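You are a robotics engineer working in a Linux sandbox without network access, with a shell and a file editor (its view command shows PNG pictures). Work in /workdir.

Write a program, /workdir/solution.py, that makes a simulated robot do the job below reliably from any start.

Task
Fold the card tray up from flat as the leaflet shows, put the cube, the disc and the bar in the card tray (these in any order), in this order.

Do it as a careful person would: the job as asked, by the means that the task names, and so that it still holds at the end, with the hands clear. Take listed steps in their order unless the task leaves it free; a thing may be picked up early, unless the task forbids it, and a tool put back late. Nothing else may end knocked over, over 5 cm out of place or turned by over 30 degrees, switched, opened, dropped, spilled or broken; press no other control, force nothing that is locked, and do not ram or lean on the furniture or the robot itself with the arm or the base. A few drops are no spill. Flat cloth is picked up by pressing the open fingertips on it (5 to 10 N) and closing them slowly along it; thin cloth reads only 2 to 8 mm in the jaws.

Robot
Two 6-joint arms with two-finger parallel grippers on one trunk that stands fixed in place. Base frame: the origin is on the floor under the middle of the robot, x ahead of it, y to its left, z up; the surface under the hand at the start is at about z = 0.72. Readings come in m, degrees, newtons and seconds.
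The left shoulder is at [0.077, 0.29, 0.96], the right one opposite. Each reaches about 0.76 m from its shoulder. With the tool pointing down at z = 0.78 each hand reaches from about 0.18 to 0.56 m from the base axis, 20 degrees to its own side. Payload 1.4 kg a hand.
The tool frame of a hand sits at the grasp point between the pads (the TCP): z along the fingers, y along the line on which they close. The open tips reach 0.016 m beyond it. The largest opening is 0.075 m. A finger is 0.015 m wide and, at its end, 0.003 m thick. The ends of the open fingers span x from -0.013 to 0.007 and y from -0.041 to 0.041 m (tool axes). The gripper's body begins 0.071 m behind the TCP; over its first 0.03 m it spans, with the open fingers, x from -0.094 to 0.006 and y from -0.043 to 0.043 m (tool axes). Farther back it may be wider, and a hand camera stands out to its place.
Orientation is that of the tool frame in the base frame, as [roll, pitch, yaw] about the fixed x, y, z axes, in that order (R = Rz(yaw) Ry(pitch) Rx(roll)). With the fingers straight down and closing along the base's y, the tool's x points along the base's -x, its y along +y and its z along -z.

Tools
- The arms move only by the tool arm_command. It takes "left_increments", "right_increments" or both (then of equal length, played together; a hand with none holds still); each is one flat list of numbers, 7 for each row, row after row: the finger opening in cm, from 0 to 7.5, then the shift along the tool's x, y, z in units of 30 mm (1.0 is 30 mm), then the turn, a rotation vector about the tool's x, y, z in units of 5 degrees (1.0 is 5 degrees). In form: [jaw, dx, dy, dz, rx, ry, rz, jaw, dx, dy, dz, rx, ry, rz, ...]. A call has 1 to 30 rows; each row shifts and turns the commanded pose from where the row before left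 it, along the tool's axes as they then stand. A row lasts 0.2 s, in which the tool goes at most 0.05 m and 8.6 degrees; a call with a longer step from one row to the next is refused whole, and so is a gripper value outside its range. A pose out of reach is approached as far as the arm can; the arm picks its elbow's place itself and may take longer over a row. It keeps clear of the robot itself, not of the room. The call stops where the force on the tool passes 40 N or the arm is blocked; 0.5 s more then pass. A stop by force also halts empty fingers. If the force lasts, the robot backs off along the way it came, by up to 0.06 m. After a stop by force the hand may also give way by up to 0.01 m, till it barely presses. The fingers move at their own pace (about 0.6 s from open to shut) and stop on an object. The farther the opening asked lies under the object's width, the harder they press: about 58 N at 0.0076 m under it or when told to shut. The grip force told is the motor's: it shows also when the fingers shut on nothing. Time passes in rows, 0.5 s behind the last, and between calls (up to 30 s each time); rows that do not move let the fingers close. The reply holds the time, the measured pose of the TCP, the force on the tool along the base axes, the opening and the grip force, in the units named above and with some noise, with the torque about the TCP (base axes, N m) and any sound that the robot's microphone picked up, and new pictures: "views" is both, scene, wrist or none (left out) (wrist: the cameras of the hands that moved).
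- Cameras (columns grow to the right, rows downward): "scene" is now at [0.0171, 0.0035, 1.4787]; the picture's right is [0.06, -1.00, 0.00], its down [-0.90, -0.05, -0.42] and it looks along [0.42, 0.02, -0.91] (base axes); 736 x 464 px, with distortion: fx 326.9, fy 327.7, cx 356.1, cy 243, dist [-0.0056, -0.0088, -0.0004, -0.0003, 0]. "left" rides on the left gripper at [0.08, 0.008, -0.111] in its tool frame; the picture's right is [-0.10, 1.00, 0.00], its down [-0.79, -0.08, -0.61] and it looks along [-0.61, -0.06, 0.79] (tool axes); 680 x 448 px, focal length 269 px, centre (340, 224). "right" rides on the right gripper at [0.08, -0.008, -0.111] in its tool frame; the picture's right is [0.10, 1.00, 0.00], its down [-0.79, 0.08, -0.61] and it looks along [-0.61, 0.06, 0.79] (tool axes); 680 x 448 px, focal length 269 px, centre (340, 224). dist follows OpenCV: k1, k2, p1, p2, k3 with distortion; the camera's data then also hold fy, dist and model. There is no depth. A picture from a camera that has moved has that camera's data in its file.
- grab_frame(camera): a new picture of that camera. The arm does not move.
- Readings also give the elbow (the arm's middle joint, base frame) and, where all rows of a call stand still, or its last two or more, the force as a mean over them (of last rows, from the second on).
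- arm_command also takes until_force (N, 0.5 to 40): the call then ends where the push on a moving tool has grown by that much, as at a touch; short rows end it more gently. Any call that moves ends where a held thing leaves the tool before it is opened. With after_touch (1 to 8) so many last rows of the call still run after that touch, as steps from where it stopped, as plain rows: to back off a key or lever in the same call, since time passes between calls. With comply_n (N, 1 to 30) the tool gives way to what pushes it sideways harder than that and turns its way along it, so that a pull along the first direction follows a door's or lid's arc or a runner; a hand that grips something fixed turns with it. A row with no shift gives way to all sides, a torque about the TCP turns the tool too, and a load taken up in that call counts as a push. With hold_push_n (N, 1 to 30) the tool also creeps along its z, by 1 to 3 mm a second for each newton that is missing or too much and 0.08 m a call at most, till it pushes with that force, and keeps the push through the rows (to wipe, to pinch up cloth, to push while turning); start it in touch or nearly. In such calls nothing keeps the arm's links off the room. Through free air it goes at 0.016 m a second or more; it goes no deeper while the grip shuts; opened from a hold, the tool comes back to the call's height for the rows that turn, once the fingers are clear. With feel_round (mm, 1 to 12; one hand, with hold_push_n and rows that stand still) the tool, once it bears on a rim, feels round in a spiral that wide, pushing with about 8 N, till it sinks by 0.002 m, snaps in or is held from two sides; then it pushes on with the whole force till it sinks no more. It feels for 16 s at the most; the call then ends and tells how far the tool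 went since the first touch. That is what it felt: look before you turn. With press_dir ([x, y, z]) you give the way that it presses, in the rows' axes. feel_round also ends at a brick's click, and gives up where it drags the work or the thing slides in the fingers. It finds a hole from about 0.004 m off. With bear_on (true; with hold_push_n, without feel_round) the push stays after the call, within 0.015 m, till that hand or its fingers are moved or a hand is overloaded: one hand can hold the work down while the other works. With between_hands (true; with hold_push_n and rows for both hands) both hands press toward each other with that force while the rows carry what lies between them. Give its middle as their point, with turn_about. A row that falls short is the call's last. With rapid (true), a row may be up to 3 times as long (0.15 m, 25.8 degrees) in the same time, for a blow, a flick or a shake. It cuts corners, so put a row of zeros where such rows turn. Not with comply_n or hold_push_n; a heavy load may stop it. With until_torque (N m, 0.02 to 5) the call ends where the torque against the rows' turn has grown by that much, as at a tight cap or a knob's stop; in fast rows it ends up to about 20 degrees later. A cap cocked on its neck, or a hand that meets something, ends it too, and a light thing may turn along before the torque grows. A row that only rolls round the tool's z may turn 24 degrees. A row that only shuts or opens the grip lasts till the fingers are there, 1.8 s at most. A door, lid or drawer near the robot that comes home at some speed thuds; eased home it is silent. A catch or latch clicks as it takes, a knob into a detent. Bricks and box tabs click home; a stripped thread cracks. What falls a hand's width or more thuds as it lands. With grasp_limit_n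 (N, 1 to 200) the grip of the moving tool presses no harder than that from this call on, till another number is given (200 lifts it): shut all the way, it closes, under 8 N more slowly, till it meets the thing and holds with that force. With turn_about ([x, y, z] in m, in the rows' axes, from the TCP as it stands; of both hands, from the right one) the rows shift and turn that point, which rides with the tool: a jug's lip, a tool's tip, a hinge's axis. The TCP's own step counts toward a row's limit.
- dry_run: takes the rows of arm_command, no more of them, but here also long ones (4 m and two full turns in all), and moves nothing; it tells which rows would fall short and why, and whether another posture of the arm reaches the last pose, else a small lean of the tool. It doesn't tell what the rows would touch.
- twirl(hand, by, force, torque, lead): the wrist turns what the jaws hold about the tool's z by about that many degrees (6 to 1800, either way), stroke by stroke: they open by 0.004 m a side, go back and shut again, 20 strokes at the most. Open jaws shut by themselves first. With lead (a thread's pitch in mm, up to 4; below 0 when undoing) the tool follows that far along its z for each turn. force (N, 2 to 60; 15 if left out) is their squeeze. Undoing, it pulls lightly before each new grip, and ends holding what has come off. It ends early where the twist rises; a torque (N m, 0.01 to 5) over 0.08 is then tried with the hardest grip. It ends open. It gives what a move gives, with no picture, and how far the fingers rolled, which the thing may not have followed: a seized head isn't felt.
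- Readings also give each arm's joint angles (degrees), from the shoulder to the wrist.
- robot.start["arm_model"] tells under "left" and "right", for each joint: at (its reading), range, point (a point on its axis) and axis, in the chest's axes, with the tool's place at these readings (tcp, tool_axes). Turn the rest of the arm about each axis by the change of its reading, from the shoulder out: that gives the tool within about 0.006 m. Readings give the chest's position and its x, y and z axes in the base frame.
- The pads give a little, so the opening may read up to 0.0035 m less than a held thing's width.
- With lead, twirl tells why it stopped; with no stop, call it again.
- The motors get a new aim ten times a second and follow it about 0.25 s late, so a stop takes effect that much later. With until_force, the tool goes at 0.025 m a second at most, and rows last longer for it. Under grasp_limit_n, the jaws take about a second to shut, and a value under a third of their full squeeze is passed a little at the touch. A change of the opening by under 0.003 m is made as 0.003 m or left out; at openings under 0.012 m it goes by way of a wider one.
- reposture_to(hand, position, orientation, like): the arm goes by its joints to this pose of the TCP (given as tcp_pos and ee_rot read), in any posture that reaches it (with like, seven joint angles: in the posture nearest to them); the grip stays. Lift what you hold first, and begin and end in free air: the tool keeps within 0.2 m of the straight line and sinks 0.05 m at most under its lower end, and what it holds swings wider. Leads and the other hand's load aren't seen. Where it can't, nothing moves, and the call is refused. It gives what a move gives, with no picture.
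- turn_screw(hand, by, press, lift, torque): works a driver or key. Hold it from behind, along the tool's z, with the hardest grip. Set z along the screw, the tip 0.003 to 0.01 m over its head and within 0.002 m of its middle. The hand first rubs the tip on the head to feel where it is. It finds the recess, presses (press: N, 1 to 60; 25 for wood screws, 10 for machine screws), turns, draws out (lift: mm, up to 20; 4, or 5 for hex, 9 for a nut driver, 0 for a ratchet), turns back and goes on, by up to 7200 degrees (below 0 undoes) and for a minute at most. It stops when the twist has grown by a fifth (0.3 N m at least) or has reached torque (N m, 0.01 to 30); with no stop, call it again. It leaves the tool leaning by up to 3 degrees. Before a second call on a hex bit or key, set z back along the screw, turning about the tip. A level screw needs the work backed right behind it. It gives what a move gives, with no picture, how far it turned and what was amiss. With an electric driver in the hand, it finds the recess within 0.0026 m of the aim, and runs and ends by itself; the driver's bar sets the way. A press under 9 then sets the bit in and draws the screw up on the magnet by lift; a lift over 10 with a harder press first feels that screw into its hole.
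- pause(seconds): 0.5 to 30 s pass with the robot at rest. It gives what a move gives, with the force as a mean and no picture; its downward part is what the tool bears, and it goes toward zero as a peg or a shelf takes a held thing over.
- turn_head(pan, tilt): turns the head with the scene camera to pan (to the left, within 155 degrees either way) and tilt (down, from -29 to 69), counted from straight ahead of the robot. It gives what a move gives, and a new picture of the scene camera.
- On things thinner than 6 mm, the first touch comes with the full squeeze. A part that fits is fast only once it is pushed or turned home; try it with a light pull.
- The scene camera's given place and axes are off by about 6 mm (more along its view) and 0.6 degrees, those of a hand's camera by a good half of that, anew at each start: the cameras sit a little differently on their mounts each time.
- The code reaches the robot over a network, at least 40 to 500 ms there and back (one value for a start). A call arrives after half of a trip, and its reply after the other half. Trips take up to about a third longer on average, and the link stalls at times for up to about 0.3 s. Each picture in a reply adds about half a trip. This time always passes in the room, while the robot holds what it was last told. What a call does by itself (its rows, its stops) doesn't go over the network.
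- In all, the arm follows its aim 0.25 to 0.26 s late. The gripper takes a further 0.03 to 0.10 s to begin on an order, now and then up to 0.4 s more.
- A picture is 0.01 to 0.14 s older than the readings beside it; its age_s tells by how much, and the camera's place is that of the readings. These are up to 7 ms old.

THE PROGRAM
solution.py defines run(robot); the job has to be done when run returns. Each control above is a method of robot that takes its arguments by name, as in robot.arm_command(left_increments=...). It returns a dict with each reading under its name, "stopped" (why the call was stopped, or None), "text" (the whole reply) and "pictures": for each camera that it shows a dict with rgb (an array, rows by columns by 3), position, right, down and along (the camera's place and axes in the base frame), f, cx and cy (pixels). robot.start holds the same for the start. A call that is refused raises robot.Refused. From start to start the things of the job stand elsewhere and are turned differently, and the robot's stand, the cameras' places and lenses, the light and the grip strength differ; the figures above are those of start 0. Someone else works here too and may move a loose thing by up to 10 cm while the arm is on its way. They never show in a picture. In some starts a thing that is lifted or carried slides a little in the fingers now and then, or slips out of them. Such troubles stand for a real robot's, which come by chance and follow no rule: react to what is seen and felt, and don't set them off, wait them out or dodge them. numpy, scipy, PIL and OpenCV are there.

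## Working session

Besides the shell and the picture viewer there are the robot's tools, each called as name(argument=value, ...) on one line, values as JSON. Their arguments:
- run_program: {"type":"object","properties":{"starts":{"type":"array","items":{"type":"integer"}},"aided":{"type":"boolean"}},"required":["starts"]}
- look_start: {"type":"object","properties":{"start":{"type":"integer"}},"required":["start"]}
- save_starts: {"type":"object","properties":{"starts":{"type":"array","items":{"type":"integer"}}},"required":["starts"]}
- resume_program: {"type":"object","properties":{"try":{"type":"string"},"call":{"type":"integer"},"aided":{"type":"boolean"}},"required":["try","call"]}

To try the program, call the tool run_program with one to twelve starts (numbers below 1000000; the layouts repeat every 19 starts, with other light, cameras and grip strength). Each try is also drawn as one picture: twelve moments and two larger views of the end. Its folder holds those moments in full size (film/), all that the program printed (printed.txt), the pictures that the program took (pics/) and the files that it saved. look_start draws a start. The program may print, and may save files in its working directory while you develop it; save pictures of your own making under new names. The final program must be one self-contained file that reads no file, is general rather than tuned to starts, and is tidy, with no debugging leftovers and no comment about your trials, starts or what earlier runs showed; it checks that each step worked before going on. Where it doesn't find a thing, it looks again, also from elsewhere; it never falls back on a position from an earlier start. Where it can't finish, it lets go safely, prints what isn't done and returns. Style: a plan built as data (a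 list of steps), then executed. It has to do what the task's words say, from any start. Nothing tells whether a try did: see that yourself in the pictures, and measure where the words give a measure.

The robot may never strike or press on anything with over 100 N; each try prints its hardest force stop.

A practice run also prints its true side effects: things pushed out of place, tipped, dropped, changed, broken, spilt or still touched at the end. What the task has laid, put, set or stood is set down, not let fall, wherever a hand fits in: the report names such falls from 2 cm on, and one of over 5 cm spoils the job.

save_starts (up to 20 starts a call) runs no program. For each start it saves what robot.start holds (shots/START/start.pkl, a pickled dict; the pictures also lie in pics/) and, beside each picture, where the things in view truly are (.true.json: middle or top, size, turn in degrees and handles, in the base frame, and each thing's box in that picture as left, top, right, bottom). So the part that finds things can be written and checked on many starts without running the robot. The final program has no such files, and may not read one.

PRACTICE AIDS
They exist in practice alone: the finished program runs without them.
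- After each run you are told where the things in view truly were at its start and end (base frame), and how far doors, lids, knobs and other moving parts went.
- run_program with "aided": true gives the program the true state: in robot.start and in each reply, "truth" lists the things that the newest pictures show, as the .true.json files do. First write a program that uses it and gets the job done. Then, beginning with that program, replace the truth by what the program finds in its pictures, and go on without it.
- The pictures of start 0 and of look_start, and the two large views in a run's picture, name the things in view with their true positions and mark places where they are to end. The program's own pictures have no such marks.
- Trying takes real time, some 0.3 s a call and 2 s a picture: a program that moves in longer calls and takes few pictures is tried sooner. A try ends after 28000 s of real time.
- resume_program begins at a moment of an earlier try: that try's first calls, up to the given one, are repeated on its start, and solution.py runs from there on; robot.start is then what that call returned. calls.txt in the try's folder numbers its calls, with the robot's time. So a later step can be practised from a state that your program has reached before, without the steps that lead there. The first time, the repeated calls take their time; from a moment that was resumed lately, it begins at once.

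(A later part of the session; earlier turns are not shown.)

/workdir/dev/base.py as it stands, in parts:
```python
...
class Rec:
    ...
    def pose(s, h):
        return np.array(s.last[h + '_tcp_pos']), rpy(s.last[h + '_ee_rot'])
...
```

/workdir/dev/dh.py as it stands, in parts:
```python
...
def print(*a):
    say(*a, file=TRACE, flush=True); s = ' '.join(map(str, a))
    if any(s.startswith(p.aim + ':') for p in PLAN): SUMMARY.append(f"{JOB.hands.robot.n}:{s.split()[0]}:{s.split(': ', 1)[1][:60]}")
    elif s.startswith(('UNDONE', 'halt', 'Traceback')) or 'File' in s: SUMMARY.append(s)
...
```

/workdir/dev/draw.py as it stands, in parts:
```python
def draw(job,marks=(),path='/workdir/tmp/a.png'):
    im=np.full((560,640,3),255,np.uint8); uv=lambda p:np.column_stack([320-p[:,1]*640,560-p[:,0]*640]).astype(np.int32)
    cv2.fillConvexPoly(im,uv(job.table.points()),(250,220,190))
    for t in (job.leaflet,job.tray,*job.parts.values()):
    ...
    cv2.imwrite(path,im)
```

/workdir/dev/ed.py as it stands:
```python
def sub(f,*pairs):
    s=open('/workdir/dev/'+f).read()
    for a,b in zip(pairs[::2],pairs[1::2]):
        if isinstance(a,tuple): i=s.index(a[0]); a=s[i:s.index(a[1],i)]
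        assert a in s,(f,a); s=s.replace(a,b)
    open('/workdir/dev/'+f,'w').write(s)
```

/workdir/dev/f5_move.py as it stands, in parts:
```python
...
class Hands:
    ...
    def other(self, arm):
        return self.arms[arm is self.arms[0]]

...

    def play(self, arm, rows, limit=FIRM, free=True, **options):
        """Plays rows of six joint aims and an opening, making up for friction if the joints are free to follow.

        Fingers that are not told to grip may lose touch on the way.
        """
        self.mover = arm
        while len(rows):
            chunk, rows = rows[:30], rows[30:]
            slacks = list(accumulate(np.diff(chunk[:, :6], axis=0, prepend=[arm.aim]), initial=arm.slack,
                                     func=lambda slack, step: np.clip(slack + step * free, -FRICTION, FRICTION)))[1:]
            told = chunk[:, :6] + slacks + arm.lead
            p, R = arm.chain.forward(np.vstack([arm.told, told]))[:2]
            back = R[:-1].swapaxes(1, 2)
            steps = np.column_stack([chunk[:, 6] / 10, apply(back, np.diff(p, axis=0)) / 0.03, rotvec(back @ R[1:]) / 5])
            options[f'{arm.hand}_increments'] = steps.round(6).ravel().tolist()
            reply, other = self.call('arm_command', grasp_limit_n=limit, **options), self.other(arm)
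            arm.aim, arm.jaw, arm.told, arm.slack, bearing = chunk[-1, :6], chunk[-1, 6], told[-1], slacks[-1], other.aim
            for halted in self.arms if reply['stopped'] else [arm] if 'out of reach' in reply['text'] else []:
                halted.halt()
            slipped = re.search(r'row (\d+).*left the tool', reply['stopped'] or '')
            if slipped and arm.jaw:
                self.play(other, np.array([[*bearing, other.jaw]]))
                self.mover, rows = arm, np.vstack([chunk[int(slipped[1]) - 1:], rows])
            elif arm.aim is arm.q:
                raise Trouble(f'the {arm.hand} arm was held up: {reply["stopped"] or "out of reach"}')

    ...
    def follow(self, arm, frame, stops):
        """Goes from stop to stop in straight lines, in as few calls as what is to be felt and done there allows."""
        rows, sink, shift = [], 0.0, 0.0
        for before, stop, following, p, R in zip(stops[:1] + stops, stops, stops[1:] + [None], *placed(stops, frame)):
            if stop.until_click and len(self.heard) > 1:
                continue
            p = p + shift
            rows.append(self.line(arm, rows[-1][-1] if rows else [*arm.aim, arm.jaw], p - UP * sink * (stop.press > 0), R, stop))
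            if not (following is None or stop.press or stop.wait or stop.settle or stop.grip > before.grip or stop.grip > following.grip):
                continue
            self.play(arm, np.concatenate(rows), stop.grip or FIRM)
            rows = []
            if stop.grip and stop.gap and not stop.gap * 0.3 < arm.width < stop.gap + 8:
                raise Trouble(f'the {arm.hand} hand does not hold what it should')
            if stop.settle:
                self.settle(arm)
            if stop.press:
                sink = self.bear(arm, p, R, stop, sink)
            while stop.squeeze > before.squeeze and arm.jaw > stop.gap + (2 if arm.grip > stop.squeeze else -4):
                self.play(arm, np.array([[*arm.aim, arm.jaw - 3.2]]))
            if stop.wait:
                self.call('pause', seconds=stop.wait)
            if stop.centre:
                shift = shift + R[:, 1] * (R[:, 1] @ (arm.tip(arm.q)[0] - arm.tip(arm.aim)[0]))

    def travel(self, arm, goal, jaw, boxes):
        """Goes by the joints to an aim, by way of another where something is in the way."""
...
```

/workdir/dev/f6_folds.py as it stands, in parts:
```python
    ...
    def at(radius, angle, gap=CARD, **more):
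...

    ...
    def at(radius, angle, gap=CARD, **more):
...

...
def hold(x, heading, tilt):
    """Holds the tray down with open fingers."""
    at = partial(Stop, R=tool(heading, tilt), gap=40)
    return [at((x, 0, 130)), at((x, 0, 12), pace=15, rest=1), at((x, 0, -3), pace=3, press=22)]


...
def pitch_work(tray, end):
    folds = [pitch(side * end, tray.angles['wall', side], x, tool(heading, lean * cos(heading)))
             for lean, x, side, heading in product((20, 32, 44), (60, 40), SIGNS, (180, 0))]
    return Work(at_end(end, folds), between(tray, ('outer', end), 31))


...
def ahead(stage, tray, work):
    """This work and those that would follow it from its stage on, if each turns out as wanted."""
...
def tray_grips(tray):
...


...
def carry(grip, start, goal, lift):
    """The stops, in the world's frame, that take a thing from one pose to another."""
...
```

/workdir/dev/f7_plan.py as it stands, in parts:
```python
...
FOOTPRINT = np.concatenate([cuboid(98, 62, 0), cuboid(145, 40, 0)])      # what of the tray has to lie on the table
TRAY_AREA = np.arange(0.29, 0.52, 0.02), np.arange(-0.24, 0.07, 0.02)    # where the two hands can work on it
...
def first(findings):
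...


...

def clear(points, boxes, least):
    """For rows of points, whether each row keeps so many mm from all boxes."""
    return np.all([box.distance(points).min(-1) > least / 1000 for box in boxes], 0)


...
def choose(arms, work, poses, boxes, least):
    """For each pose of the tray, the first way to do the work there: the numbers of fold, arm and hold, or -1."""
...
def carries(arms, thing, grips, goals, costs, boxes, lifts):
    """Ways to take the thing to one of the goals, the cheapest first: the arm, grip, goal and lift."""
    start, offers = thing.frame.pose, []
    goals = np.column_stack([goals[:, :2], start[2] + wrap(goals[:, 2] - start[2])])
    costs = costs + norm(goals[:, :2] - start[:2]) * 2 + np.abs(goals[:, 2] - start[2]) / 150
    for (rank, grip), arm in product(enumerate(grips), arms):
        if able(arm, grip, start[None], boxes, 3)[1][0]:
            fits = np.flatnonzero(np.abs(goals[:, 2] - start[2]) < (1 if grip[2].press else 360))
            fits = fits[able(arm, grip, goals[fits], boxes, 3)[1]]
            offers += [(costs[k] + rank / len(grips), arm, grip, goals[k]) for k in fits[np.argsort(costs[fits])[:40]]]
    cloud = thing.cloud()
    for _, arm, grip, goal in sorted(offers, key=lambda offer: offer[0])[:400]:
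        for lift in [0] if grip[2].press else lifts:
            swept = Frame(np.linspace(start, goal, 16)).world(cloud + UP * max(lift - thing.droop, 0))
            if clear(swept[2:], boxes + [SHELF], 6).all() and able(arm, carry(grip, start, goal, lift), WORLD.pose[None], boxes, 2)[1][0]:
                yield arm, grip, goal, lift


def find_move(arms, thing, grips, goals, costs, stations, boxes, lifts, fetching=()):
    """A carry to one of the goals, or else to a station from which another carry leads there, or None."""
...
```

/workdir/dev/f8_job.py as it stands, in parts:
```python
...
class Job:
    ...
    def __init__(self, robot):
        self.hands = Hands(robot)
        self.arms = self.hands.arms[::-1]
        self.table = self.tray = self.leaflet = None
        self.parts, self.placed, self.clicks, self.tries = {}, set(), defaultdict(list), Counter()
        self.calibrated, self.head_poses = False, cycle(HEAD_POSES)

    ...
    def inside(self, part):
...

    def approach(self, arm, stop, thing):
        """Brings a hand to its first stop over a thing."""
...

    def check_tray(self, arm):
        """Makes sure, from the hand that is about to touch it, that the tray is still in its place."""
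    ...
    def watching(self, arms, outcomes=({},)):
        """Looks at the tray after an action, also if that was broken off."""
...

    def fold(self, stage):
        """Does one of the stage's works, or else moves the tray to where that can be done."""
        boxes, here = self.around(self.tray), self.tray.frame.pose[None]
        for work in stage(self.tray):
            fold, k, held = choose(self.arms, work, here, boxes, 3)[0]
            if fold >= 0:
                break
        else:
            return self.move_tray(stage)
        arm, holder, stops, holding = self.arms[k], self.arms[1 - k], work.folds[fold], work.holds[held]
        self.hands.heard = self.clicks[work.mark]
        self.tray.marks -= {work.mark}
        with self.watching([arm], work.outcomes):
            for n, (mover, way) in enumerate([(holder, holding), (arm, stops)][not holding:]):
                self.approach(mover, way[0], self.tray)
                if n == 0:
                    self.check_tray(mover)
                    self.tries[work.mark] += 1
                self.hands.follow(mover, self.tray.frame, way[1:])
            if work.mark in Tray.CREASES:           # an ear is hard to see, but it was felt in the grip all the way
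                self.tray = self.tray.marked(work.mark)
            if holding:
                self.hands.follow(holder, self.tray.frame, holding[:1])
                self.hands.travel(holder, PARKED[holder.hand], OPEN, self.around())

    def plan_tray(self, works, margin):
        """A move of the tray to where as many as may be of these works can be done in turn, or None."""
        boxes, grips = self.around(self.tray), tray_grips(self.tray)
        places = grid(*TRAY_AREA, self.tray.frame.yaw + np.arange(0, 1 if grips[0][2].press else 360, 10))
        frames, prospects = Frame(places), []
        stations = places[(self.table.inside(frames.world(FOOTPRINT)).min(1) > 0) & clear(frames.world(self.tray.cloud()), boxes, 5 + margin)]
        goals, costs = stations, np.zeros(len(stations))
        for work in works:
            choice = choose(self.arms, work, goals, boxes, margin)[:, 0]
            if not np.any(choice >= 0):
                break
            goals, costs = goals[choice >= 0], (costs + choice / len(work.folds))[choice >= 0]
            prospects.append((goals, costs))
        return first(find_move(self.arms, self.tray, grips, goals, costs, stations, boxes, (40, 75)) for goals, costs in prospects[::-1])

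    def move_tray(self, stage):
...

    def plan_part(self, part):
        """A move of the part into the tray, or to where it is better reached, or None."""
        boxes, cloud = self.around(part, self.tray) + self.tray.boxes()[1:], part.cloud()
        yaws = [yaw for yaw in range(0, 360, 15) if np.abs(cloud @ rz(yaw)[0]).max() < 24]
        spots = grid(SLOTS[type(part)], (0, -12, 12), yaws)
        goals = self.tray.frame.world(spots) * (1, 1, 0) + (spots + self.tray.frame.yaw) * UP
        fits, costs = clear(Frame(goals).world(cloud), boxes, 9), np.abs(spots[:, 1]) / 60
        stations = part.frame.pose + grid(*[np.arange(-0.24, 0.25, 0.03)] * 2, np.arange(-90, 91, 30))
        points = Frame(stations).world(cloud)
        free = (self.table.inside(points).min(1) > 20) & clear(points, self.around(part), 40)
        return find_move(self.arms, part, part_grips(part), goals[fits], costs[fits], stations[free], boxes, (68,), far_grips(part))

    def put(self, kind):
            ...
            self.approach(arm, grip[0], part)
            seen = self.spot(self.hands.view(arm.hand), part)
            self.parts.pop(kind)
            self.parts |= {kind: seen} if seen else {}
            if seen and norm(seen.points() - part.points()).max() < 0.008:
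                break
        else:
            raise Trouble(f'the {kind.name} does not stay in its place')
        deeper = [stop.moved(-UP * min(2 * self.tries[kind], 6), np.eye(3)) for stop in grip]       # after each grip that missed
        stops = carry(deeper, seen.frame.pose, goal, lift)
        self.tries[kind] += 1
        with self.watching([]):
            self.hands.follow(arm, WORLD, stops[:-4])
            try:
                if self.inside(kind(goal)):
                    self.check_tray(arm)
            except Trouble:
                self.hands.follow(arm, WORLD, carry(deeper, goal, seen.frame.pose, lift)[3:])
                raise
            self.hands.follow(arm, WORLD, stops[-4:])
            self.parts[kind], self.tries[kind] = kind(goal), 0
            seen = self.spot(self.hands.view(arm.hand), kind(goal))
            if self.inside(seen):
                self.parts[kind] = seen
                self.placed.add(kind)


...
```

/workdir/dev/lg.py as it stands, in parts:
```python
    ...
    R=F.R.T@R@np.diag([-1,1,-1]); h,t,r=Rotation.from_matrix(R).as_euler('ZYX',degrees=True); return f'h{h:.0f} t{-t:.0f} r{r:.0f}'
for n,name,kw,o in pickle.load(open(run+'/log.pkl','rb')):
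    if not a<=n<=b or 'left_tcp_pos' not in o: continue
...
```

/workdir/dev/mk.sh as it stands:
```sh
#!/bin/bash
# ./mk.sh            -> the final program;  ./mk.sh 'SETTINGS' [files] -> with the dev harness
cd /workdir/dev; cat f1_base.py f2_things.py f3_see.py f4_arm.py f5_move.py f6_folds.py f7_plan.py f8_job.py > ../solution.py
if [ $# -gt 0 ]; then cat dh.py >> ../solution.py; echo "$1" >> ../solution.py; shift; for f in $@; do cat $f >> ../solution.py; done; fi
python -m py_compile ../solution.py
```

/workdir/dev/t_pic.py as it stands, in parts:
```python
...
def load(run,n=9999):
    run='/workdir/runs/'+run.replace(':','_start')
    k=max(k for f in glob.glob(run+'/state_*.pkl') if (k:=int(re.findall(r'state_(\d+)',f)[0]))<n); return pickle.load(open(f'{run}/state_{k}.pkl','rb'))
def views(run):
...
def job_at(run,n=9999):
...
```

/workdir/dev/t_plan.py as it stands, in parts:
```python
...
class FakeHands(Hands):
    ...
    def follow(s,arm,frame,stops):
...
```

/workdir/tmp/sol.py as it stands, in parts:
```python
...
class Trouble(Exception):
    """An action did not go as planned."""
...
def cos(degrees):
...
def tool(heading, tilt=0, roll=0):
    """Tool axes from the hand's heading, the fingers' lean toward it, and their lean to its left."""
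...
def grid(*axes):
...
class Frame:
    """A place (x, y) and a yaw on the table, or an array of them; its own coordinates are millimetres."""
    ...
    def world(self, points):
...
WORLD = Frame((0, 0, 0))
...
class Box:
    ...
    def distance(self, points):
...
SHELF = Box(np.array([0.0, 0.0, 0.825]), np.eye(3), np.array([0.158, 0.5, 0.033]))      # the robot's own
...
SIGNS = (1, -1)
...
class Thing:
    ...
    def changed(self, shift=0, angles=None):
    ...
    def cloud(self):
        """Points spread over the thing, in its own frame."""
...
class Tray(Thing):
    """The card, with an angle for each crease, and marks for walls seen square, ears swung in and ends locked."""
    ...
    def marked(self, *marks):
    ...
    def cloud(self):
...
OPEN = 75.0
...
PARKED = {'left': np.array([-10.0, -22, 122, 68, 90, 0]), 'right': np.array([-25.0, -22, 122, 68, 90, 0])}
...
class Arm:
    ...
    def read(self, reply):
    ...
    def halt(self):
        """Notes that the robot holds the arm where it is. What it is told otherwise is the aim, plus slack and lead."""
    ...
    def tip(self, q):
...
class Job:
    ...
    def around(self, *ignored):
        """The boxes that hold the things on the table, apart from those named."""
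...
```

```bash
cd /workdir/dev && python - <<'E'
from ed import sub
sub('f5_move.py',
"""            for halted in self.arms if reply['stopped'] else [arm] if 'out of reach' in reply['text'] else []:
                halted.halt()
""",
"""            for halted in self.arms if reply['stopped'] else [arm] if 'out of reach' in reply['text'] else []:
                self.halt(halted, reply)
""",
"""    def play(self, arm, rows,""",
"""    def halt(self, arm, reply):
        \"\"\"Makes the robot hold an arm where a reply has read it, unless it does so already.\"\"\"
        arm.halt()
        if 'now the measured one' not in reply['text']:
            with suppress(self.robot.Refused):
                self.robot.reposture_to(hand=arm.hand, position=reply[f'{arm.hand}_tcp_pos'], orientation=reply[f'{arm.hand}_ee_rot'],
                                        like=reply[f'{arm.hand}_joint angles'])

    def play(self, arm, rows,""",
"""            rows = []
            if stop.grip and stop.gap and not""",
"""            rows = []
            for _ in range(3):
                if stop.grip > before.grip and arm.grip < 2:        # the fingers are still on their way
                    self.play(arm, np.tile([*arm.aim, 0], (3, 1)), stop.grip)
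            if stop.grip and stop.gap and not""")
sub('f8_job.py', "min(2 * self.tries[kind], 6)", "min(2 * self.tries[kind.name], 6)", "self.tries[kind] += 1", "self.tries[kind.name] += 1",
    "self.parts[kind], self.tries[kind] = kind(goal), 0", "self.parts[kind], self.tries[kind.name] = kind(goal), 0")
E
cat > x2.py <<'E'
_pitch=pitch
def pitch(*a): return [replace(s,wait=0.5) if s.grip else s for s in _pitch(*a)]
E
./mk.sh 'RESUME="079_start11/state_446.pkl"; FIRST=5; ACTS=1; VERBOSE="wrist"' x2.py; grep -n "" ../runs/079_start11/calls.txt | sed -n '444,449p' | cut -c1-100
```

```text
444:444 1304.5 s grab_frame
445:445 1308.5 s arm_command
446:446 1308.6 s grab_frame
447:447 1315.1 s arm_command
448:448 1315.2 s grab_frame
449:449 1317.3 s arm_command
```

resume_program(try="079_start11", call=446, aided=true)

```text
start 11: the program ran to its end; ended at 1357 s after 29 calls; force stops 2, the hardest at 46 N; side effects: none; picture: runs/081_start11/film.png
truly, at the start (base frame, m): card tray middle [0.292, -0.041, 0.721], turned -131.0 degrees; cube middle [0.522, 0.077, 0.736], turned 147.0 degrees; card tray inside top [0.295, -0.044, 0.723], turned -131.0 degrees; disc middle [0.678, 0.117, 0.73], turned 105.0 degrees; bar middle [0.479, 0.188, 0.729], turned -76.0 degrees; card tray front wall middle [0.226, 0.017, 0.721], turned to 0.0 degrees (shut 90.0, open 0.0); card tray right outer wall middle [0.209, -0.135, 0.721], turned to 0.0 degrees (shut 90.0, open 0.0); card tray back wall middle [0.358, -0.1, 0.721], turned to 0.0 degrees (shut 90.0, open 0.0); card tray right front ear middle [0.146, -0.075, 0.721], turned to 0.0 degrees (shut 90.0, open 0.0); card tray right wall top middle [0.189, -0.157, 0.721], turned to 0.0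 degrees (shut 90.0, open 0.0); card tray right back ear middle [0.276, -0.19, 0.721], turned to 0.0 degrees (shut 90.0, open 0.0); card tray right inner wall middle [0.17, -0.179, 0.721], turned to 0.0 degrees (shut 90.0, open 0.0); card tray left front ear middle [0.308, 0.108, 0.721], turned to 0.0 degrees (shut 90.0, open 0.0); card tray left outer wall middle [0.375, 0.052, 0.721], turned to 0.0 degrees (shut 90.0, open 0.0); card tray left back ear middle [0.438, -0.007, 0.721], turned to 0.0 degrees (shut 90.0, open 0.0); card tray left wall top middle [0.394, 0.075, 0.721], turned to 0.0 degrees (shut 90.0, open 0.0)
truly, at the end (base frame, m): card tray middle [0.375, -0.087, 0.723], turned -100.0 degrees; cube middle [0.522, 0.077, 0.736], turned 147.0 degrees; card tray inside top [0.378, -0.087, 0.724], turned -100.0 degrees; disc middle [0.678, 0.117, 0.73], turned 105.0 degrees; bar middle [0.479, 0.188, 0.729], turned -76.0 degrees; black hose plug middle [0.174, -0.518, 0.727], turned 45.0 degrees; black air hose middle [0.076, -0.421, 0.724]; card tray right inner wall middle [0.342, -0.268, 0.723], turned to -1.8 degrees (shut 90.0, open 0.0); card tray right wall top middle [0.347, -0.239, 0.724], turned to -2.2 degrees (shut 90.0, open 0.0); red hose plug middle [0.148, -0.558, 0.727], turned 45.0 degrees; card tray right front ear middle [0.322, -0.174, 0.749], turned to 90.5 degrees (shut 90.0, open 0.0); red air hose middle [0.043, -0.453, 0.724]; card tray right outer wall middle [0.352, -0.21, 0.723], turned to 3.2 degrees (shut 90.0, open 0.0); card tray right back ear middle [0.394, -0.187, 0.749], turned to 90.3 degrees (shut 90.0, open 0.0); yellow hose plug middle [0.115, -0.592, 0.727], turned 45.0 degrees; card tray left inner wall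 middle [0.407, 0.095, 0.725], turned to -0.0 degrees (shut 90.0, open 0.0)
truly, parts that move: card tray front wall turns from 90 (shut) to 0 (open) degrees: 0 at the start, 0 to 145.3 on the way, 85.7 at the end; card tray right outer wall turns from 90 (shut) to 0 (open) degrees: 0 at the start, -0.1 to 67.8 on the way, 3.2 at the end; card tray back wall turns from 90 (shut) to 0 (open) degrees: 0 at the start, 0 to 143.6 on the way, 85.5 at the end; card tray right front ear turns from 90 (shut) to 0 (open) degrees: 0 at the start, -20.4 to 152.9 on the way, 90.5 at the end; card tray right wall top turns from 90 (shut) to 0 (open) degrees: 0 at the start, -2.2 to 4 on the way, -2.2 at the end; card tray right back ear turns from 90 (shut) to 0 (open) degrees: 0 at the start, -14.9 to 152.4 on the way, 90.3 at the end; card tray right inner wall turns from 90 (shut) to 0 (open) degrees: 0 at the start, -1.8 to 3.8 on the way, -1.8 at the end; card tray left front ear turns from 90 (shut) to 0 (open) degrees: 0 at the start, -20.4 to 152.1 on the way, 90.8 at the end
halt calls 475 t 1357
```

```bash
cd /workdir/dev && ONLY="outer|wall top|inner" python lg.py 081:11 446 480 079_start11/state_446.pkl | cut -c1-170 | tail -16; ls ../runs/081_start11/pics | tail -14 | tr '\n' ' '
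```

```text
458 r P tip [ 68.  -67.8  56.8] h177 t13 r-3 F [-3.   1.9  0. ] jaw 0/2.0 g51  
459 r 5 tip [ 85.7 -67.2  65.6] h177 t30 r-2 F [-1.4  3.3  0.3] jaw 0/2.0 g51 row=49 rwt=4 riw=4 
460 r P tip [ 85.5 -66.9  65.4] h177 t31 r-2 F [-1.8  2.1  0.3] jaw 0/2.0 g51  
461 r 6 tip [103.  -65.5  66.9] h176 t48 r-1 F [ 0.1 -1.8  4. ] jaw 0/2.0 g51 row=68 rwt=4 riw=3 
462 r P tip [102.8 -65.3  66.9] h176 t48 r-1 F [ 0.9 -3.6  2.4] jaw 0/2.0 g51  
463 r 5 tip [ 78.3 -63.9  67. ] h179 t33 r-3 F [ 1.7 -3.1  0.7] jaw 0/2.0 g51 row=50 
464 r P tip [ 79.  -63.5  67. ] h178 t32 r-3 F [ 0.4 -1.8  0.1] jaw 0/2.0 g51  
465 r 5 tip [ 60.6 -63.6  57.4] h179 t15 r-3 F [ 2.2 -2.1 -0.1] jaw 0/2.0 g52 row=35 
466 r P tip [ 60.9 -63.7  57.5] h179 t15 r-3 F [ 2.6 -2.5  0.7] jaw 0/2.0 g51  
467 r 5 tip [ 46.2 -63.5  44. ] h179 t-2 r-4 F [ 2.3 -0.8  2.7] jaw 0/2.0 g50 row=20 
468 r P tip [ 46.6 -63.7  44.2] h179 t-2 r-4 F [ 2.  -0.8  4. ] jaw 0/2.0 g51  
469 r 6 tip [ 36.7 -64.3  27.1] h179 t-19 r-5 F [ 3.1 -1.3  2.8] jaw 0/2.0 g50 row=3 rwt=-2 
470 r P tip [ 37.  -64.5  27.1] h179 t-19 r-5 F [ 1.7 -2.2  3.6] jaw 0/2.0 g51  
471 r 8 tip [ 38.  -68.1  96.5] h178 t-19 r-5 F [-1.9  2.8 -1.3] jaw 36/36.0 g0 row=3 rwt=-2 
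472 r 12 tip [177.1  -1.  113.9] h-176 t30 r0 F [ 0.3  3.  -1.8] jaw 75/75.2 g0 rwt=-2 row=3 
474 r 21 tip [304.2 -97.6 243.1] h76 t12 r1 F [0.6 1.6 1.5] jaw 75/75.2 g0 rwt=-2 row=3 
524_right.json 524_right.png 526_right.json 526_right.png 528_right.json 528_right.png 529_right.json 529_right.png 530_right.json 530_right.png 531_right.json 531_right.png 532_scene.json 532_scene.png 
```

```bash
cd /workdir/dev && python - <<'E'
import cv2,numpy as np
d='/workdir/runs/081_start11/pics/'
a=cv2.imread(d+'531_right.png'); b=cv2.imread(d+'529_right.png'); c=cv2.imread(d+'532_scene.png')[130:354,300:640]
c=cv2.resize(c,(680,448)); e=cv2.imread(d+'528_right.png')
cv2.imwrite('/workdir/tmp/a.png',np.clip(np.vstack([np.hstack([e,b]),np.hstack([a,c])])*1.4,0,255))
E
```

```text
[ WARN:0@0.084] global loadsave.cpp:1063 imwrite_ Unsupported depth image for selected encoder is fallbacked to CV_8U.
```

View /workdir/tmp/a.png

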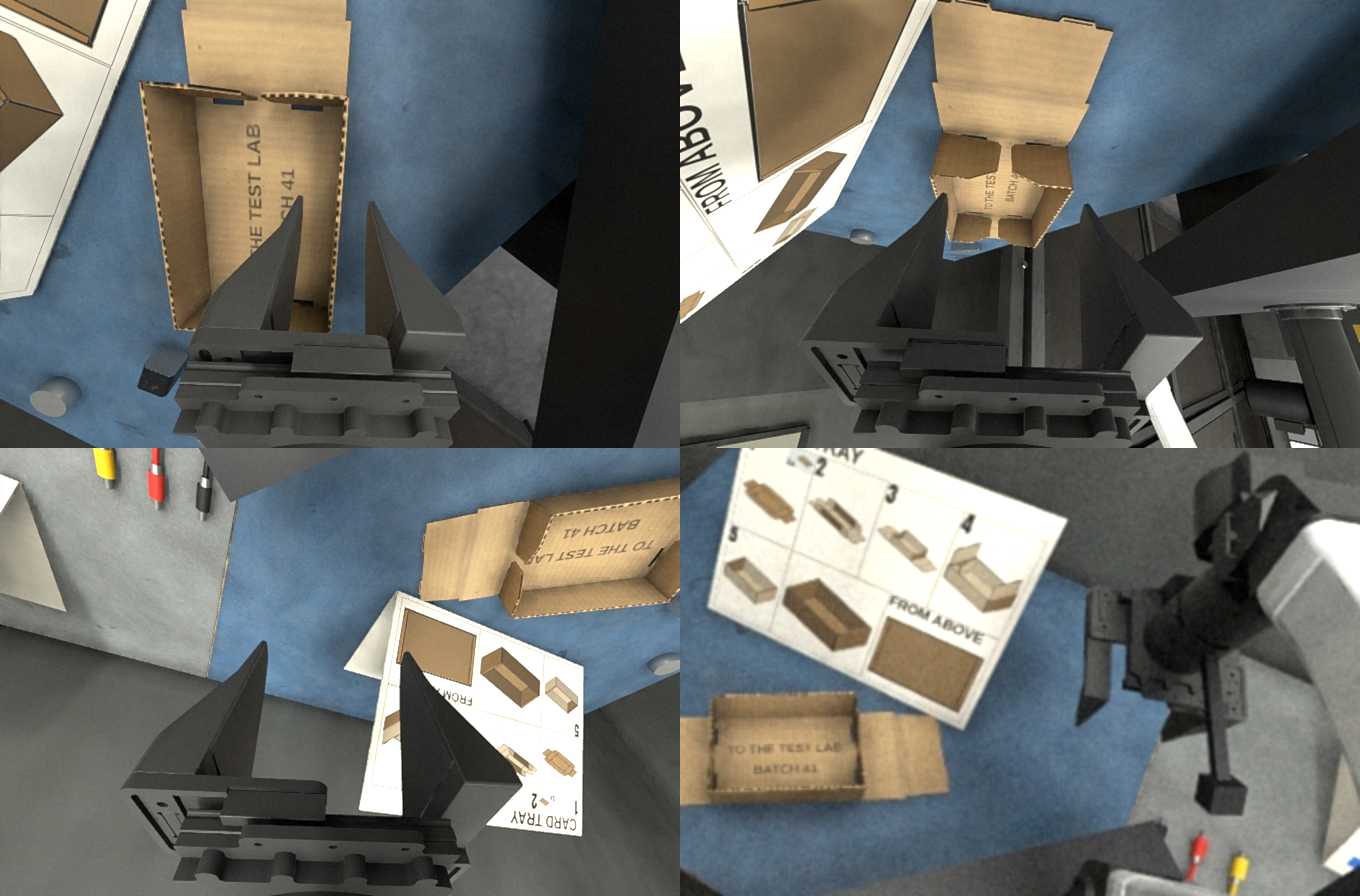

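```bash
cd /workdir/dev && python - <<'E'
exec(open('t_pic.py').read())
for run in ('079:11','079:8','079:9','079:1','078:12'):
    out=[]
    for f in sorted(int(re.findall(r'state_(\d+)',f)[0]) for f in glob.glob('/workdir/runs/'+run.replace(':','_start')+'/state_*.pkl'))[1:26]:
        job=job_at(run,f+1); P=job.tray.frame.world(job.tray.cloud())
        out.append(f"{f}:{min(b.distance(P).min() for b in job.around(job.tray))*1000:.0f}")
    print(run,' '.join(out))
E
```

```text
079:11 42:19 69:13 94:10 118:48 150:50 174:48 184:18 209:18 236:20 256:18 271:16 284:13 295:13 307:18 327:17 338:22 357:21 369:23 387:21 400:15 419:15 433:15 446:15 460:5 473:5
079:8 42:34 68:37 96:44 117:48 145:45 171:43 197:67 211:74 225:73 237:77 248:17 269:6 282:15 302:8 315:19 339:0 351:16 374:3 397:0 410:26 431:25 451:25 463:23 493:51 504:43
079:9 42:9 71:6 103:9 133:11 167:6 196:9 214:10 225:13 248:38 263:32 278:28 291:33 310:32 330:34 342:25 361:24 381:25 395:22 433:27 459:22 485:19 508:17 545:16 558:54 569:96
079:1 42:70 66:66 93:63 120:69 141:37 168:39 196:41 225:44 239:25 262:25 274:21 295:24 311:35 335:32 350:38 363:18 374:33 389:34 400:35 418:36 439:33 462:32 480:30 503:27 525:27
078:12 42:77 73:78 100:77 132:75 165:74 196:77 222:79 259:80 282:77 295:83 307:87 317:85 328:72 345:71 362:71 383:69 395:70 412:68 424:66 450:68 461:96 487:142 498:140 509:140 520:64
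```

```bash
cd /workdir/dev && python lg.py 079:7 92 110 | cut -c1-130; grep -n "passed its limit" ../runs/078_start*/trace.txt | grep -v "held up" | cut -c1-150; for r in ../runs/07[89]_start*; do echo -n "$(basename $r): "; grep " stand " $r/trace.txt | grep -v "walls up" | sed -E 's/.* ([lr][0-9]+)@[0-9]+ q.*\] -?[0-9]+ ?/\1 /' | tr '\n' '|' | cut -c1-250; echo; done
```

```text
../runs/078_start1/trace.txt:3:   [67] stopped in row 1 (right hand): the force on the tool passed its limit at 41 N (the readings are from after the 
../runs/078_start16/trace.txt:5:   [108] stopped in row 1 (right hand): the force on the tool passed its limit at 40 N (the readings are from after th
../runs/078_start16/trace.txt:11:   [221] stopped in row 1 (right hand): the force on the tool passed its limit at 40 N (the readings are from after t
078_start1: r10 w+ 9/9 |r11 w+ 21/21 |r11 w+ 29/31 |r10 w- 6/7 |r9 w+ 34/31 |r10 w- 16/18 w+ 30/31 |r11 w- 31/33 |r9 w+ 31/26 |r9 |r8 |r10 w- 73/72 w+ 26/26 |381 t730 stand  (0.317,-0.184,-126) err [-11.2  -3.5] -1 |381 t730 stand  (0.317,-0.184,-126) err [-11.2

078_start12: r10 w+ 6/7 |r10 w+ 14/16 |r11 w+ 35/28 |r10 w+ 74/73 |r10 w- 11/10 |r11 w- 20/20 |r11 w- 31/32 |r10 w- 70/72 |

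078_start16: r10 w+ 8/7 |r11 w+ 17/16 |r11 |r11 w+ 21/27 |r10 w+ 73/72 |r10 w- 11/7 e-+ 3/1 |r11 w- 7/7 e-+ 0/1 |r11 w- 21/18 |r11 w- 34/32 |r10 w- 72/72 |

078_start3: r10 w+ 3/2 |r10 w+ 10/9 |r11 w+ 13/12 |r11 w+ 23/23 |r10 w- 5/7 |r10 w- 15/19 |r11 w- 25/30 |r10 w- 73/72 |r9 |r10 w+ 70/72 |

078_start4: r10 w+ 11/11 |r11 w+ 26/23 |r10 w- 12/12 w+ 23/23 |r11 w- 28/28 |r9 w- 24/27 |r8 |r10 w- 73/72 |r10 |l10 w- 70/71 w+ 73/72 |

078_start5: r10 w+ 9/8 |r11 w+ 22/18 |r10 w- 6/7 w+ 18/18 |r11 w+ 31/29 |r10 w+ 72/72 |r10 w- 15/19 e++ 3/0 |r11 w- 27/32 |r10 w- 74/72 w+ 69/72 |

079_start1: r10 w+ 6/6 |r10 w+ 16/16 |r11 w+ 25/27 |r9 |r10 w- 7/7 |r11 w- 18/20 |r11 w- 30/32 |r9 |r10 w- 73/72 |r9 |r10 |r9 w- 71/71 |r10 w- 77/71 w+ 66/72 |

079_start10: r10 w+ 10/7 |r11 w+ 22/21 |r10 w+ 74/72 |r10 w- 15/14 |r11 w- 27/26 |r10 w- 73/72 |

079_start11: r10 w+ 5/2 |r10 w+ 23/16 |r10 w+ 20/21 |r11 w+ 31/34 |r10 w+ 71/72 |r11 |r10 w- 12/10 |r11 w- 23/23 |r10 w- 74/72 |

079_start13: r10 w+ 14/13 |r11 w+ 30/29 |r10 w+ 72/72 |r10 w- 10/10 e++ 3/0 |r11 w- 26/27 |r10 w- 74/72 |

079_start6: r10 w+ 12/10 |r11 w+ 28/28 |r10 w+ 73/72 |r10 w- 13/10 |r11 w- 26/23 |r10 w- 72/72 |

079_start7: r10 w+ 10/8 |r11 w+ 23/21 |r10 w+ 53/53 |r10 w+ 72/72 |r11 |r10 w- 10/10 |r11 w- 24/25 |r8 |r10 w- 73/72 |

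079_start8: r10 w+ 12/9 |r11 w+ 26/23 |r10 w+ 73/72 |r10 w- 11/10 |r11 w- 21/22 |r10 w- 71/72 |

079_start9: r10 w+ 11/10 |r11 w+ 23/21 |r10 w- 11/12 w+ 21/21 |r11 w+ 33/32 |r11 w- 23/25 |r10 w- 73/72 |r11 w+ 29/32 |l10 w+ 73/72 |
Traceback (most recent call last):
  File "/workdir/dev/lg.py", line 17, in <module>
    hs=[h for h in HANDS if f'{h}_increments' in kw] or (hs if name=='pause' else [])
                                                         ^^
NameError: name 'hs' is not defined. Did you mean: 'os'?
```

```bash
cd /workdir/dev && sed -i 's/^for n,name,kw,o in pickle.load(open(run+/hs=[]\nfor n,name,kw,o in pickle.load(open(run+/' lg.py && grep -B1 -A3 "\[107\]" ../runs/079_start7/trace.txt | cut -c1-120; python lg.py 079:7 97 109 | cut -c1-130; python lg.py 078:16 99 109 | cut -c1-130
```

```text
97 t229 stand r11@70 q1.00 (0.312,-0.141,-103) err [ 0.2 -3.7] -1 w+ 23/21 
   [107] stopped in row 4 (right hand): the force on the tool passed its limit at 44 N (the readings are from after the 
   [108] stopped in row 3 (right hand): the force on the tool changed by as much as was asked; the commanded pose now li
117 t270 stand r10@99 q0.96 (0.273,-0.127,-101) err [-0.2 -2.4] -1 w+ 53/53 
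stand the long walls up: the right arm was held up: stopped in row 4 (right hand): the force on the tool passed its limi
98 r 19 tip [ 16.4 140.8  84.4] h165 t24 r34 F [ 2.3 -8.9  0.3] jaw 40/40.0 g0  
100 r 9 tip [-28.4  97.4  16.1] h165 t24 r34 F [ 3.2 -6.   2.5] jaw 40/40.0 g0  
101 r 3 tip [-31.   99.7  17.1] h164 t25 r34 F [ 1.3 -2.5  1.7] jaw 40/40.0 g0  
102 r 3 tip [-29.6  96.8  16.2] h164 t25 r35 F [-1.3  3.3 -1.5] jaw 40/40.0 g0  
103 r 3 tip [-30.8  96.2  16.6] h164 t25 r35 F [-2.1  7.4 -3.5] jaw 40/40.0 g0  
104 r 13 tip [-34.1  68.9  32.6] h161 t24 r38 F [-2.5  7.   1.7] jaw 0/2.1 g58  
105 r 7 tip [-29.8  42.7  39. ] h177 t30 r7 F [ 1.7  0.5 17.3] jaw 0/2.1 g58  
106 r 1 tip [-30.2  43.4  39.4] h177 t30 r6 F [ 3.  -2.2  9.9] jaw 0/2.1 g58  
107 r 4 tip [-34.7  42.3  39.9] h-174 t30 r-12 F [-0.9 -0.6  1.9] jaw 0/2.1 g58  stopped in row 4 (right hand): the force on the t
108 r 10 tip [-35.   42.3  40. ] h-174 t30 r-12 F [ 1.4 -0.6  4.8] jaw 0/1.9 g58  stopped in row 3 (right hand): the force on the 
109 r 5 tip [-33.7  41.2  39.1] h-174 t30 r-12 F [-1.1  1.5  0.8] jaw 30/30.1 g0  
99 r 6 tip [ 0.7 86.1 28.2] h180 t5 r3 F [-0.6  0.1  1.9] jaw 69/69.6 g0  
100 r 8 tip [ 0.6 85.7 -0.5] h180 t5 r3 F [ 5.3 -2.5  9. ] jaw 69/69.6 g0  
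101 r 2 tip [ 1.4 86.1 -1.9] h-180 t5 r3 F [ 3.9 -2.3 15.8] jaw 69/69.3 g0  
102 r 2 tip [ 1.6 86.5 -2.5] h-180 t4 r3 F [ 2.8 -3.5 19.7] jaw 69/69.3 g0  
103 r 1 tip [ 1.8 86.5 -3. ] h-180 t4 r3 F [ 3.2 -2.5 23.2] jaw 69/69.3 g0  
104 r 1 tip [ 1.2 84.6 -2.9] h-180 t4 r2 F [ 0.7 -0.3 21.1] jaw 69/69.3 g0  
105 r 1 tip [ 2.3 84.8 -3.8] h-180 t4 r2 F [-0.3  0.1 25. ] jaw 69/69.3 g0  
106 r 1 tip [ 1.3 84.3 -3.8] h-180 t4 r2 F [ 1.3 -0.1 26.2] jaw 66/67.2 g6  
107 r 1 tip [ 2.3 84.2 -4. ] h-180 t4 r3 F [-1.7  0.5 25.3] jaw 63/64.2 g6  
108 r 1 tip [ 0.3 84.4 -0.7] h-180 t4 r3 F [0.1 0.6 5.4] jaw 60/59.4 g3  stopped in row 1 (right hand): the force on the tool pass
109 r 5 tip [ 0.4 84.6 -0.5] h-180 t4 r2 F [ 3.2 -1.3  4.8] jaw 73/73.5 g0  
```

```bash
cd /workdir/dev && python - <<'E'
from ed import sub
sub('f6_folds.py',
"at((x, 0, 12), pace=15, rest=1), at((x, 0, -3), pace=3, press=22)]", "at((x, 0, 14), pace=15, rest=1, settle=True), at((x, 0, 2), pace=3, press=20)]",
"""    folds = [pitch(side * end, tray.angles['wall', side], x, tool(heading, lean * cos(heading)))
             for lean, x, side, heading in product((20, 32, 44), (60, 40), SIGNS, (180, 0))]
""",
"""    leans = (180, -20), (0, 20), (0, 32), (180, -9), (0, 44)
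    folds = [pitch(side * end, tray.angles['wall', side], x, tool(*lean)) for lean, x, side in product(leans, (60, 40), SIGNS)]
""")
sub('f7_plan.py',
'''def clear(points, boxes, least):
    """For rows of points, whether each row keeps so many mm from all boxes."""
    return np.all([box.distance(points).min(-1) > least / 1000 for box in boxes], 0)
''',
'''def clearance(points, boxes):
    """For rows of points, how many mm each row keeps from all boxes."""
    return np.min([box.distance(points).min(-1) for box in boxes], 0) * 1000
''',
"clear(swept[2:], boxes + [SHELF], 6).all()", "clearance(swept[2:], boxes + [SHELF]).min() > 6")
sub('f8_job.py',
('    def fold(self, stage):', '    def plan_part(self, part):'),
'''    def fold(self, stage):
        """Does one of the stage's works, unless the tray first has to be moved to where there is room for it."""
        boxes, works = self.around(self.tray), stage(self.tray)
        ways = (self.way(work, boxes) for work in works)
        way, cramped = first(ways), clearance(self.tray.frame.world(self.tray.cloud()), boxes) < 7
        plans = (self.plan_tray(ahead(stage, self.tray, work), margin) for margin in (10, 5) for work in works)
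        move = (cramped or not way) and first(plans)
        if move:
            self.move_tray(*move)
        elif way:
            self.do(*way)
        else:
            raise Trouble('there is no room to go on')

    def way(self, work, boxes):
        """How to do a work on the tray where it lies, or None. After two mishaps in a row the next ways come first."""
        skip = self.mishaps[work.mark] // 2 * len(work.folds) // 3 % len(work.folds)
        work = replace(work, folds=work.folds[skip:] + work.folds[:skip])
        fold, k, held = choose(self.arms, work, self.tray.frame.pose[None], boxes, 3)[0]
        return (work, self.arms[k], work.folds[fold], work.holds[held]) if fold >= 0 else None

    def do(self, work, arm, stops, holding):
        holder, self.hands.heard = self.hands.other(arm), self.clicks[work.mark]
        self.tray.marks -= {work.mark}
        self.mishaps[work.mark] += 1
        with self.watching([arm], work.outcomes):
            if holding:
                self.approach(holder, holding[0], self.tray)
                self.check_tray(holder)
                self.hands.follow(holder, self.tray.frame, holding[1:])
                slid = holder.tip(holder.q)[0] - self.tray.frame.world(holding[-1].place)
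                self.tray = self.tray.changed(slid * (1, 1, 0))
            self.approach(arm, stops[0], self.tray)
            if not holding:
                self.check_tray(arm)
            self.tries[work.mark] += 1
            self.hands.follow(arm, self.tray.frame, stops[1:])
            self.mishaps[work.mark] = 0
            if work.mark in Tray.CREASES:           # an ear is hard to see, but it was felt in the grip all the way
                self.tray = self.tray.marked(work.mark)
            if holding:
                self.hands.follow(holder, self.tray.frame, holding[:1])
                self.hands.travel(holder, PARKED[holder.hand], OPEN, self.around())

    def plan_tray(self, works, margin):
        """A move of the tray to where as many as may be of these works can be done in turn, or None."""
        boxes, grips = self.around(self.tray), tray_grips(self.tray)
        places = grid(*TRAY_AREA, self.tray.frame.yaw + np.arange(0, 1 if grips[0][2].press else 360, 10))
        frames, prospects = Frame(places), []
        gaps = clearance(frames.world(self.tray.cloud()), boxes)
        free = (self.table.inside(frames.world(FOOTPRINT)).min(1) > 0) & (gaps > 5 + margin)
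        goals, costs = places[free], np.maximum(1 - gaps[free] / 35, 0)
        for work in works:
            choice = choose(self.arms, work, goals, boxes, margin)[:, 0]
            if not np.any(choice >= 0):
                break
            goals, costs = goals[choice >= 0], (costs + choice / len(work.folds))[choice >= 0]
            prospects.append((goals, costs))
        return first(find_move(self.arms, self.tray, grips, *prospect, places[free], boxes, (40, 75)) for prospect in prospects[::-1])

    def move_tray(self, arm, grip, goal, lift):
        with self.watching([arm]):
            self.approach(arm, grip[0], self.tray)
            self.check_tray(arm)
            self.hands.follow(arm, WORLD, carry(grip, self.tray.frame.pose, goal, lift)[1:])
            self.tray = self.tray.changed(goal - self.tray.frame.pose)

''',
"clear(Frame(goals).world(cloud), boxes, 9)", "clearance(Frame(goals).world(cloud), boxes) > 9",
"clear(points, self.around(part), 40)", "(clearance(points, self.around(part)) > 40)",
"self.parts, self.placed, self.clicks, self.tries = {}, set(), defaultdict(list), Counter()",
"self.parts, self.placed, self.clicks = {}, set(), defaultdict(list)\n        self.tries, self.mishaps = Counter(), Counter()")
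E
cat ed.py; grep -n "def plan_part" f8_job.py; cat t_plan.py
```

```text
def sub(f,*pairs):
    s=open('/workdir/dev/'+f).read()
    for a,b in zip(pairs[::2],pairs[1::2]):
        if isinstance(a,tuple): i=s.index(a[0]); a=s[i:s.index(a[1],i)]
        assert a in s,(f,a); s=s.replace(a,b)
    open('/workdir/dev/'+f,'w').write(s)
246:    def plan_part(self, part):
"""dev: runs the plan against an ideal kinematic world, on the saved layouts"""
import sys,pickle,json,time,numpy as np
src=''.join(open(f'/workdir/dev/{f}.py').read() for f in 'f1_base f2_things f3_see f4_arm f5_move f6_folds f7_plan f8_job'.split())
open('/workdir/tmp/sol.py','w').write(src); exec(compile(src,'/workdir/tmp/sol.py','exec'))
np.set_printoptions(precision=3,suppress=True,linewidth=200)
WORLDS=pickle.load(open('/workdir/dev/worlds.pkl','rb'))
exec(open('/workdir/dev/draw.py').read())
class Robot:
    Refused=RuntimeError
    def __init__(s,n): s.start=pickle.load(open(f'/workdir/shots/{n}/start.pkl','rb'))
class FakeHands(Hands):
    rows=0
    def call(s,control,**kw): return {}
    def view(s,camera): return None
    def settle(s,arm): pass
    def play(s,arm,rows,limit=FIRM,**o):
        p,R=arm.chain.forward(np.vstack([arm.aim,rows[:,:6]]))[:2]
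        if norm(np.diff(p,axis=0)).max()>0.05 or norm(rotvec(R[:-1].swapaxes(1,2)@R[1:])).max()>8.6: print('  LONG ROW',norm(np.diff(p,axis=0)).max(),norm(rotvec(R[:-1].swapaxes(1,2)@R[1:])).max())
        arm.aim=arm.q=rows[-1,:6]; arm.jaw=rows[-1,6]; arm.width=arm.jaw or s.expect; arm.push=np.nan; s.rows+=len(rows)
    def follow(s,arm,frame,stops):
        s.expect=next((p.gap for p in stops if p.grip and p.gap),0); s.last=arm.hand,stops; Hands.follow(s,arm,frame,stops)
class FakeJob(Job):
    def __init__(s,n):
        Job.__init__(s,Robot(n)); s.hands.__class__=FakeHands; s.hands.expect=0; s.w=WORLDS[n]; s.story=[]
    def survey(s):
        for arm in s.away(): s.hands.travel(arm,np.r_[arm.aim[0],PARKED[arm.hand][1:]],OPEN,[])
        s.park(); w=s.w
        s.table,s.tray,s.leaflet=Table(w['table']),Tray(w['tray']),Leaflet(w['leaflet']); s.parts={k:k(w[k.name]) for k in PARTS}
    def calibrate(s): s.calibrated=True
    def check_tray(s,arm): pass
    def spot(s,view,part,span=0): s.parts[type(part)]=part; return part
    def look(s,arms=(),outcomes=({},)):
        for arm in arms:
            if not s.gaze(arm,s.tray.points(),s.tray.frame): s.story.append('NOGAZE')
        s.park(); s.tray=s.tray.changed(0,outcomes[0]); o=outcomes[0]
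        if len(o)==3: s.tray=s.tray.marked(('locked',list(o)[0][1]))
        s.tray=s.tray.marked(*[('square',k) for k in SIGNS if s.tray.angles['wall',k]>SQUARE])
        hand=(arms[0].hand if arms else s.hands.last[0])[0]
        if o: c=list(o)[0]; s.story.append(f"{hand}:{c[0][0]}{''.join('+' if k>0 else '-' for k in c[1:])}{o[c]:.0f}")
        elif arms: s.story.append(f"[{hand} {s.tray.frame.pose[0]:.2f},{s.tray.frame.pose[1]:.2f},{wrap(s.tray.frame.yaw):.0f}]")
        else: s.story.append(f"{hand}:part{len(s.placed)}")
PLAN[0].act,PLAN[1].act=FakeJob.survey,FakeJob.calibrate
if __name__=='__main__':
    for n in map(int,sys.argv[1:]) if sys.argv[1:] else range(19):
        if WORLDS[n].get('bad'): continue
        t=time.time(); job=FakeJob(n); undone=carry_out(job,PLAN)
        print(n,np.array(job.w['tray']),' '.join(job.story),'| UNDONE '+undone[0].aim if undone else '| ok',f'{time.time()-t:.0f}s rows {job.hands.rows}',flush=True)
```

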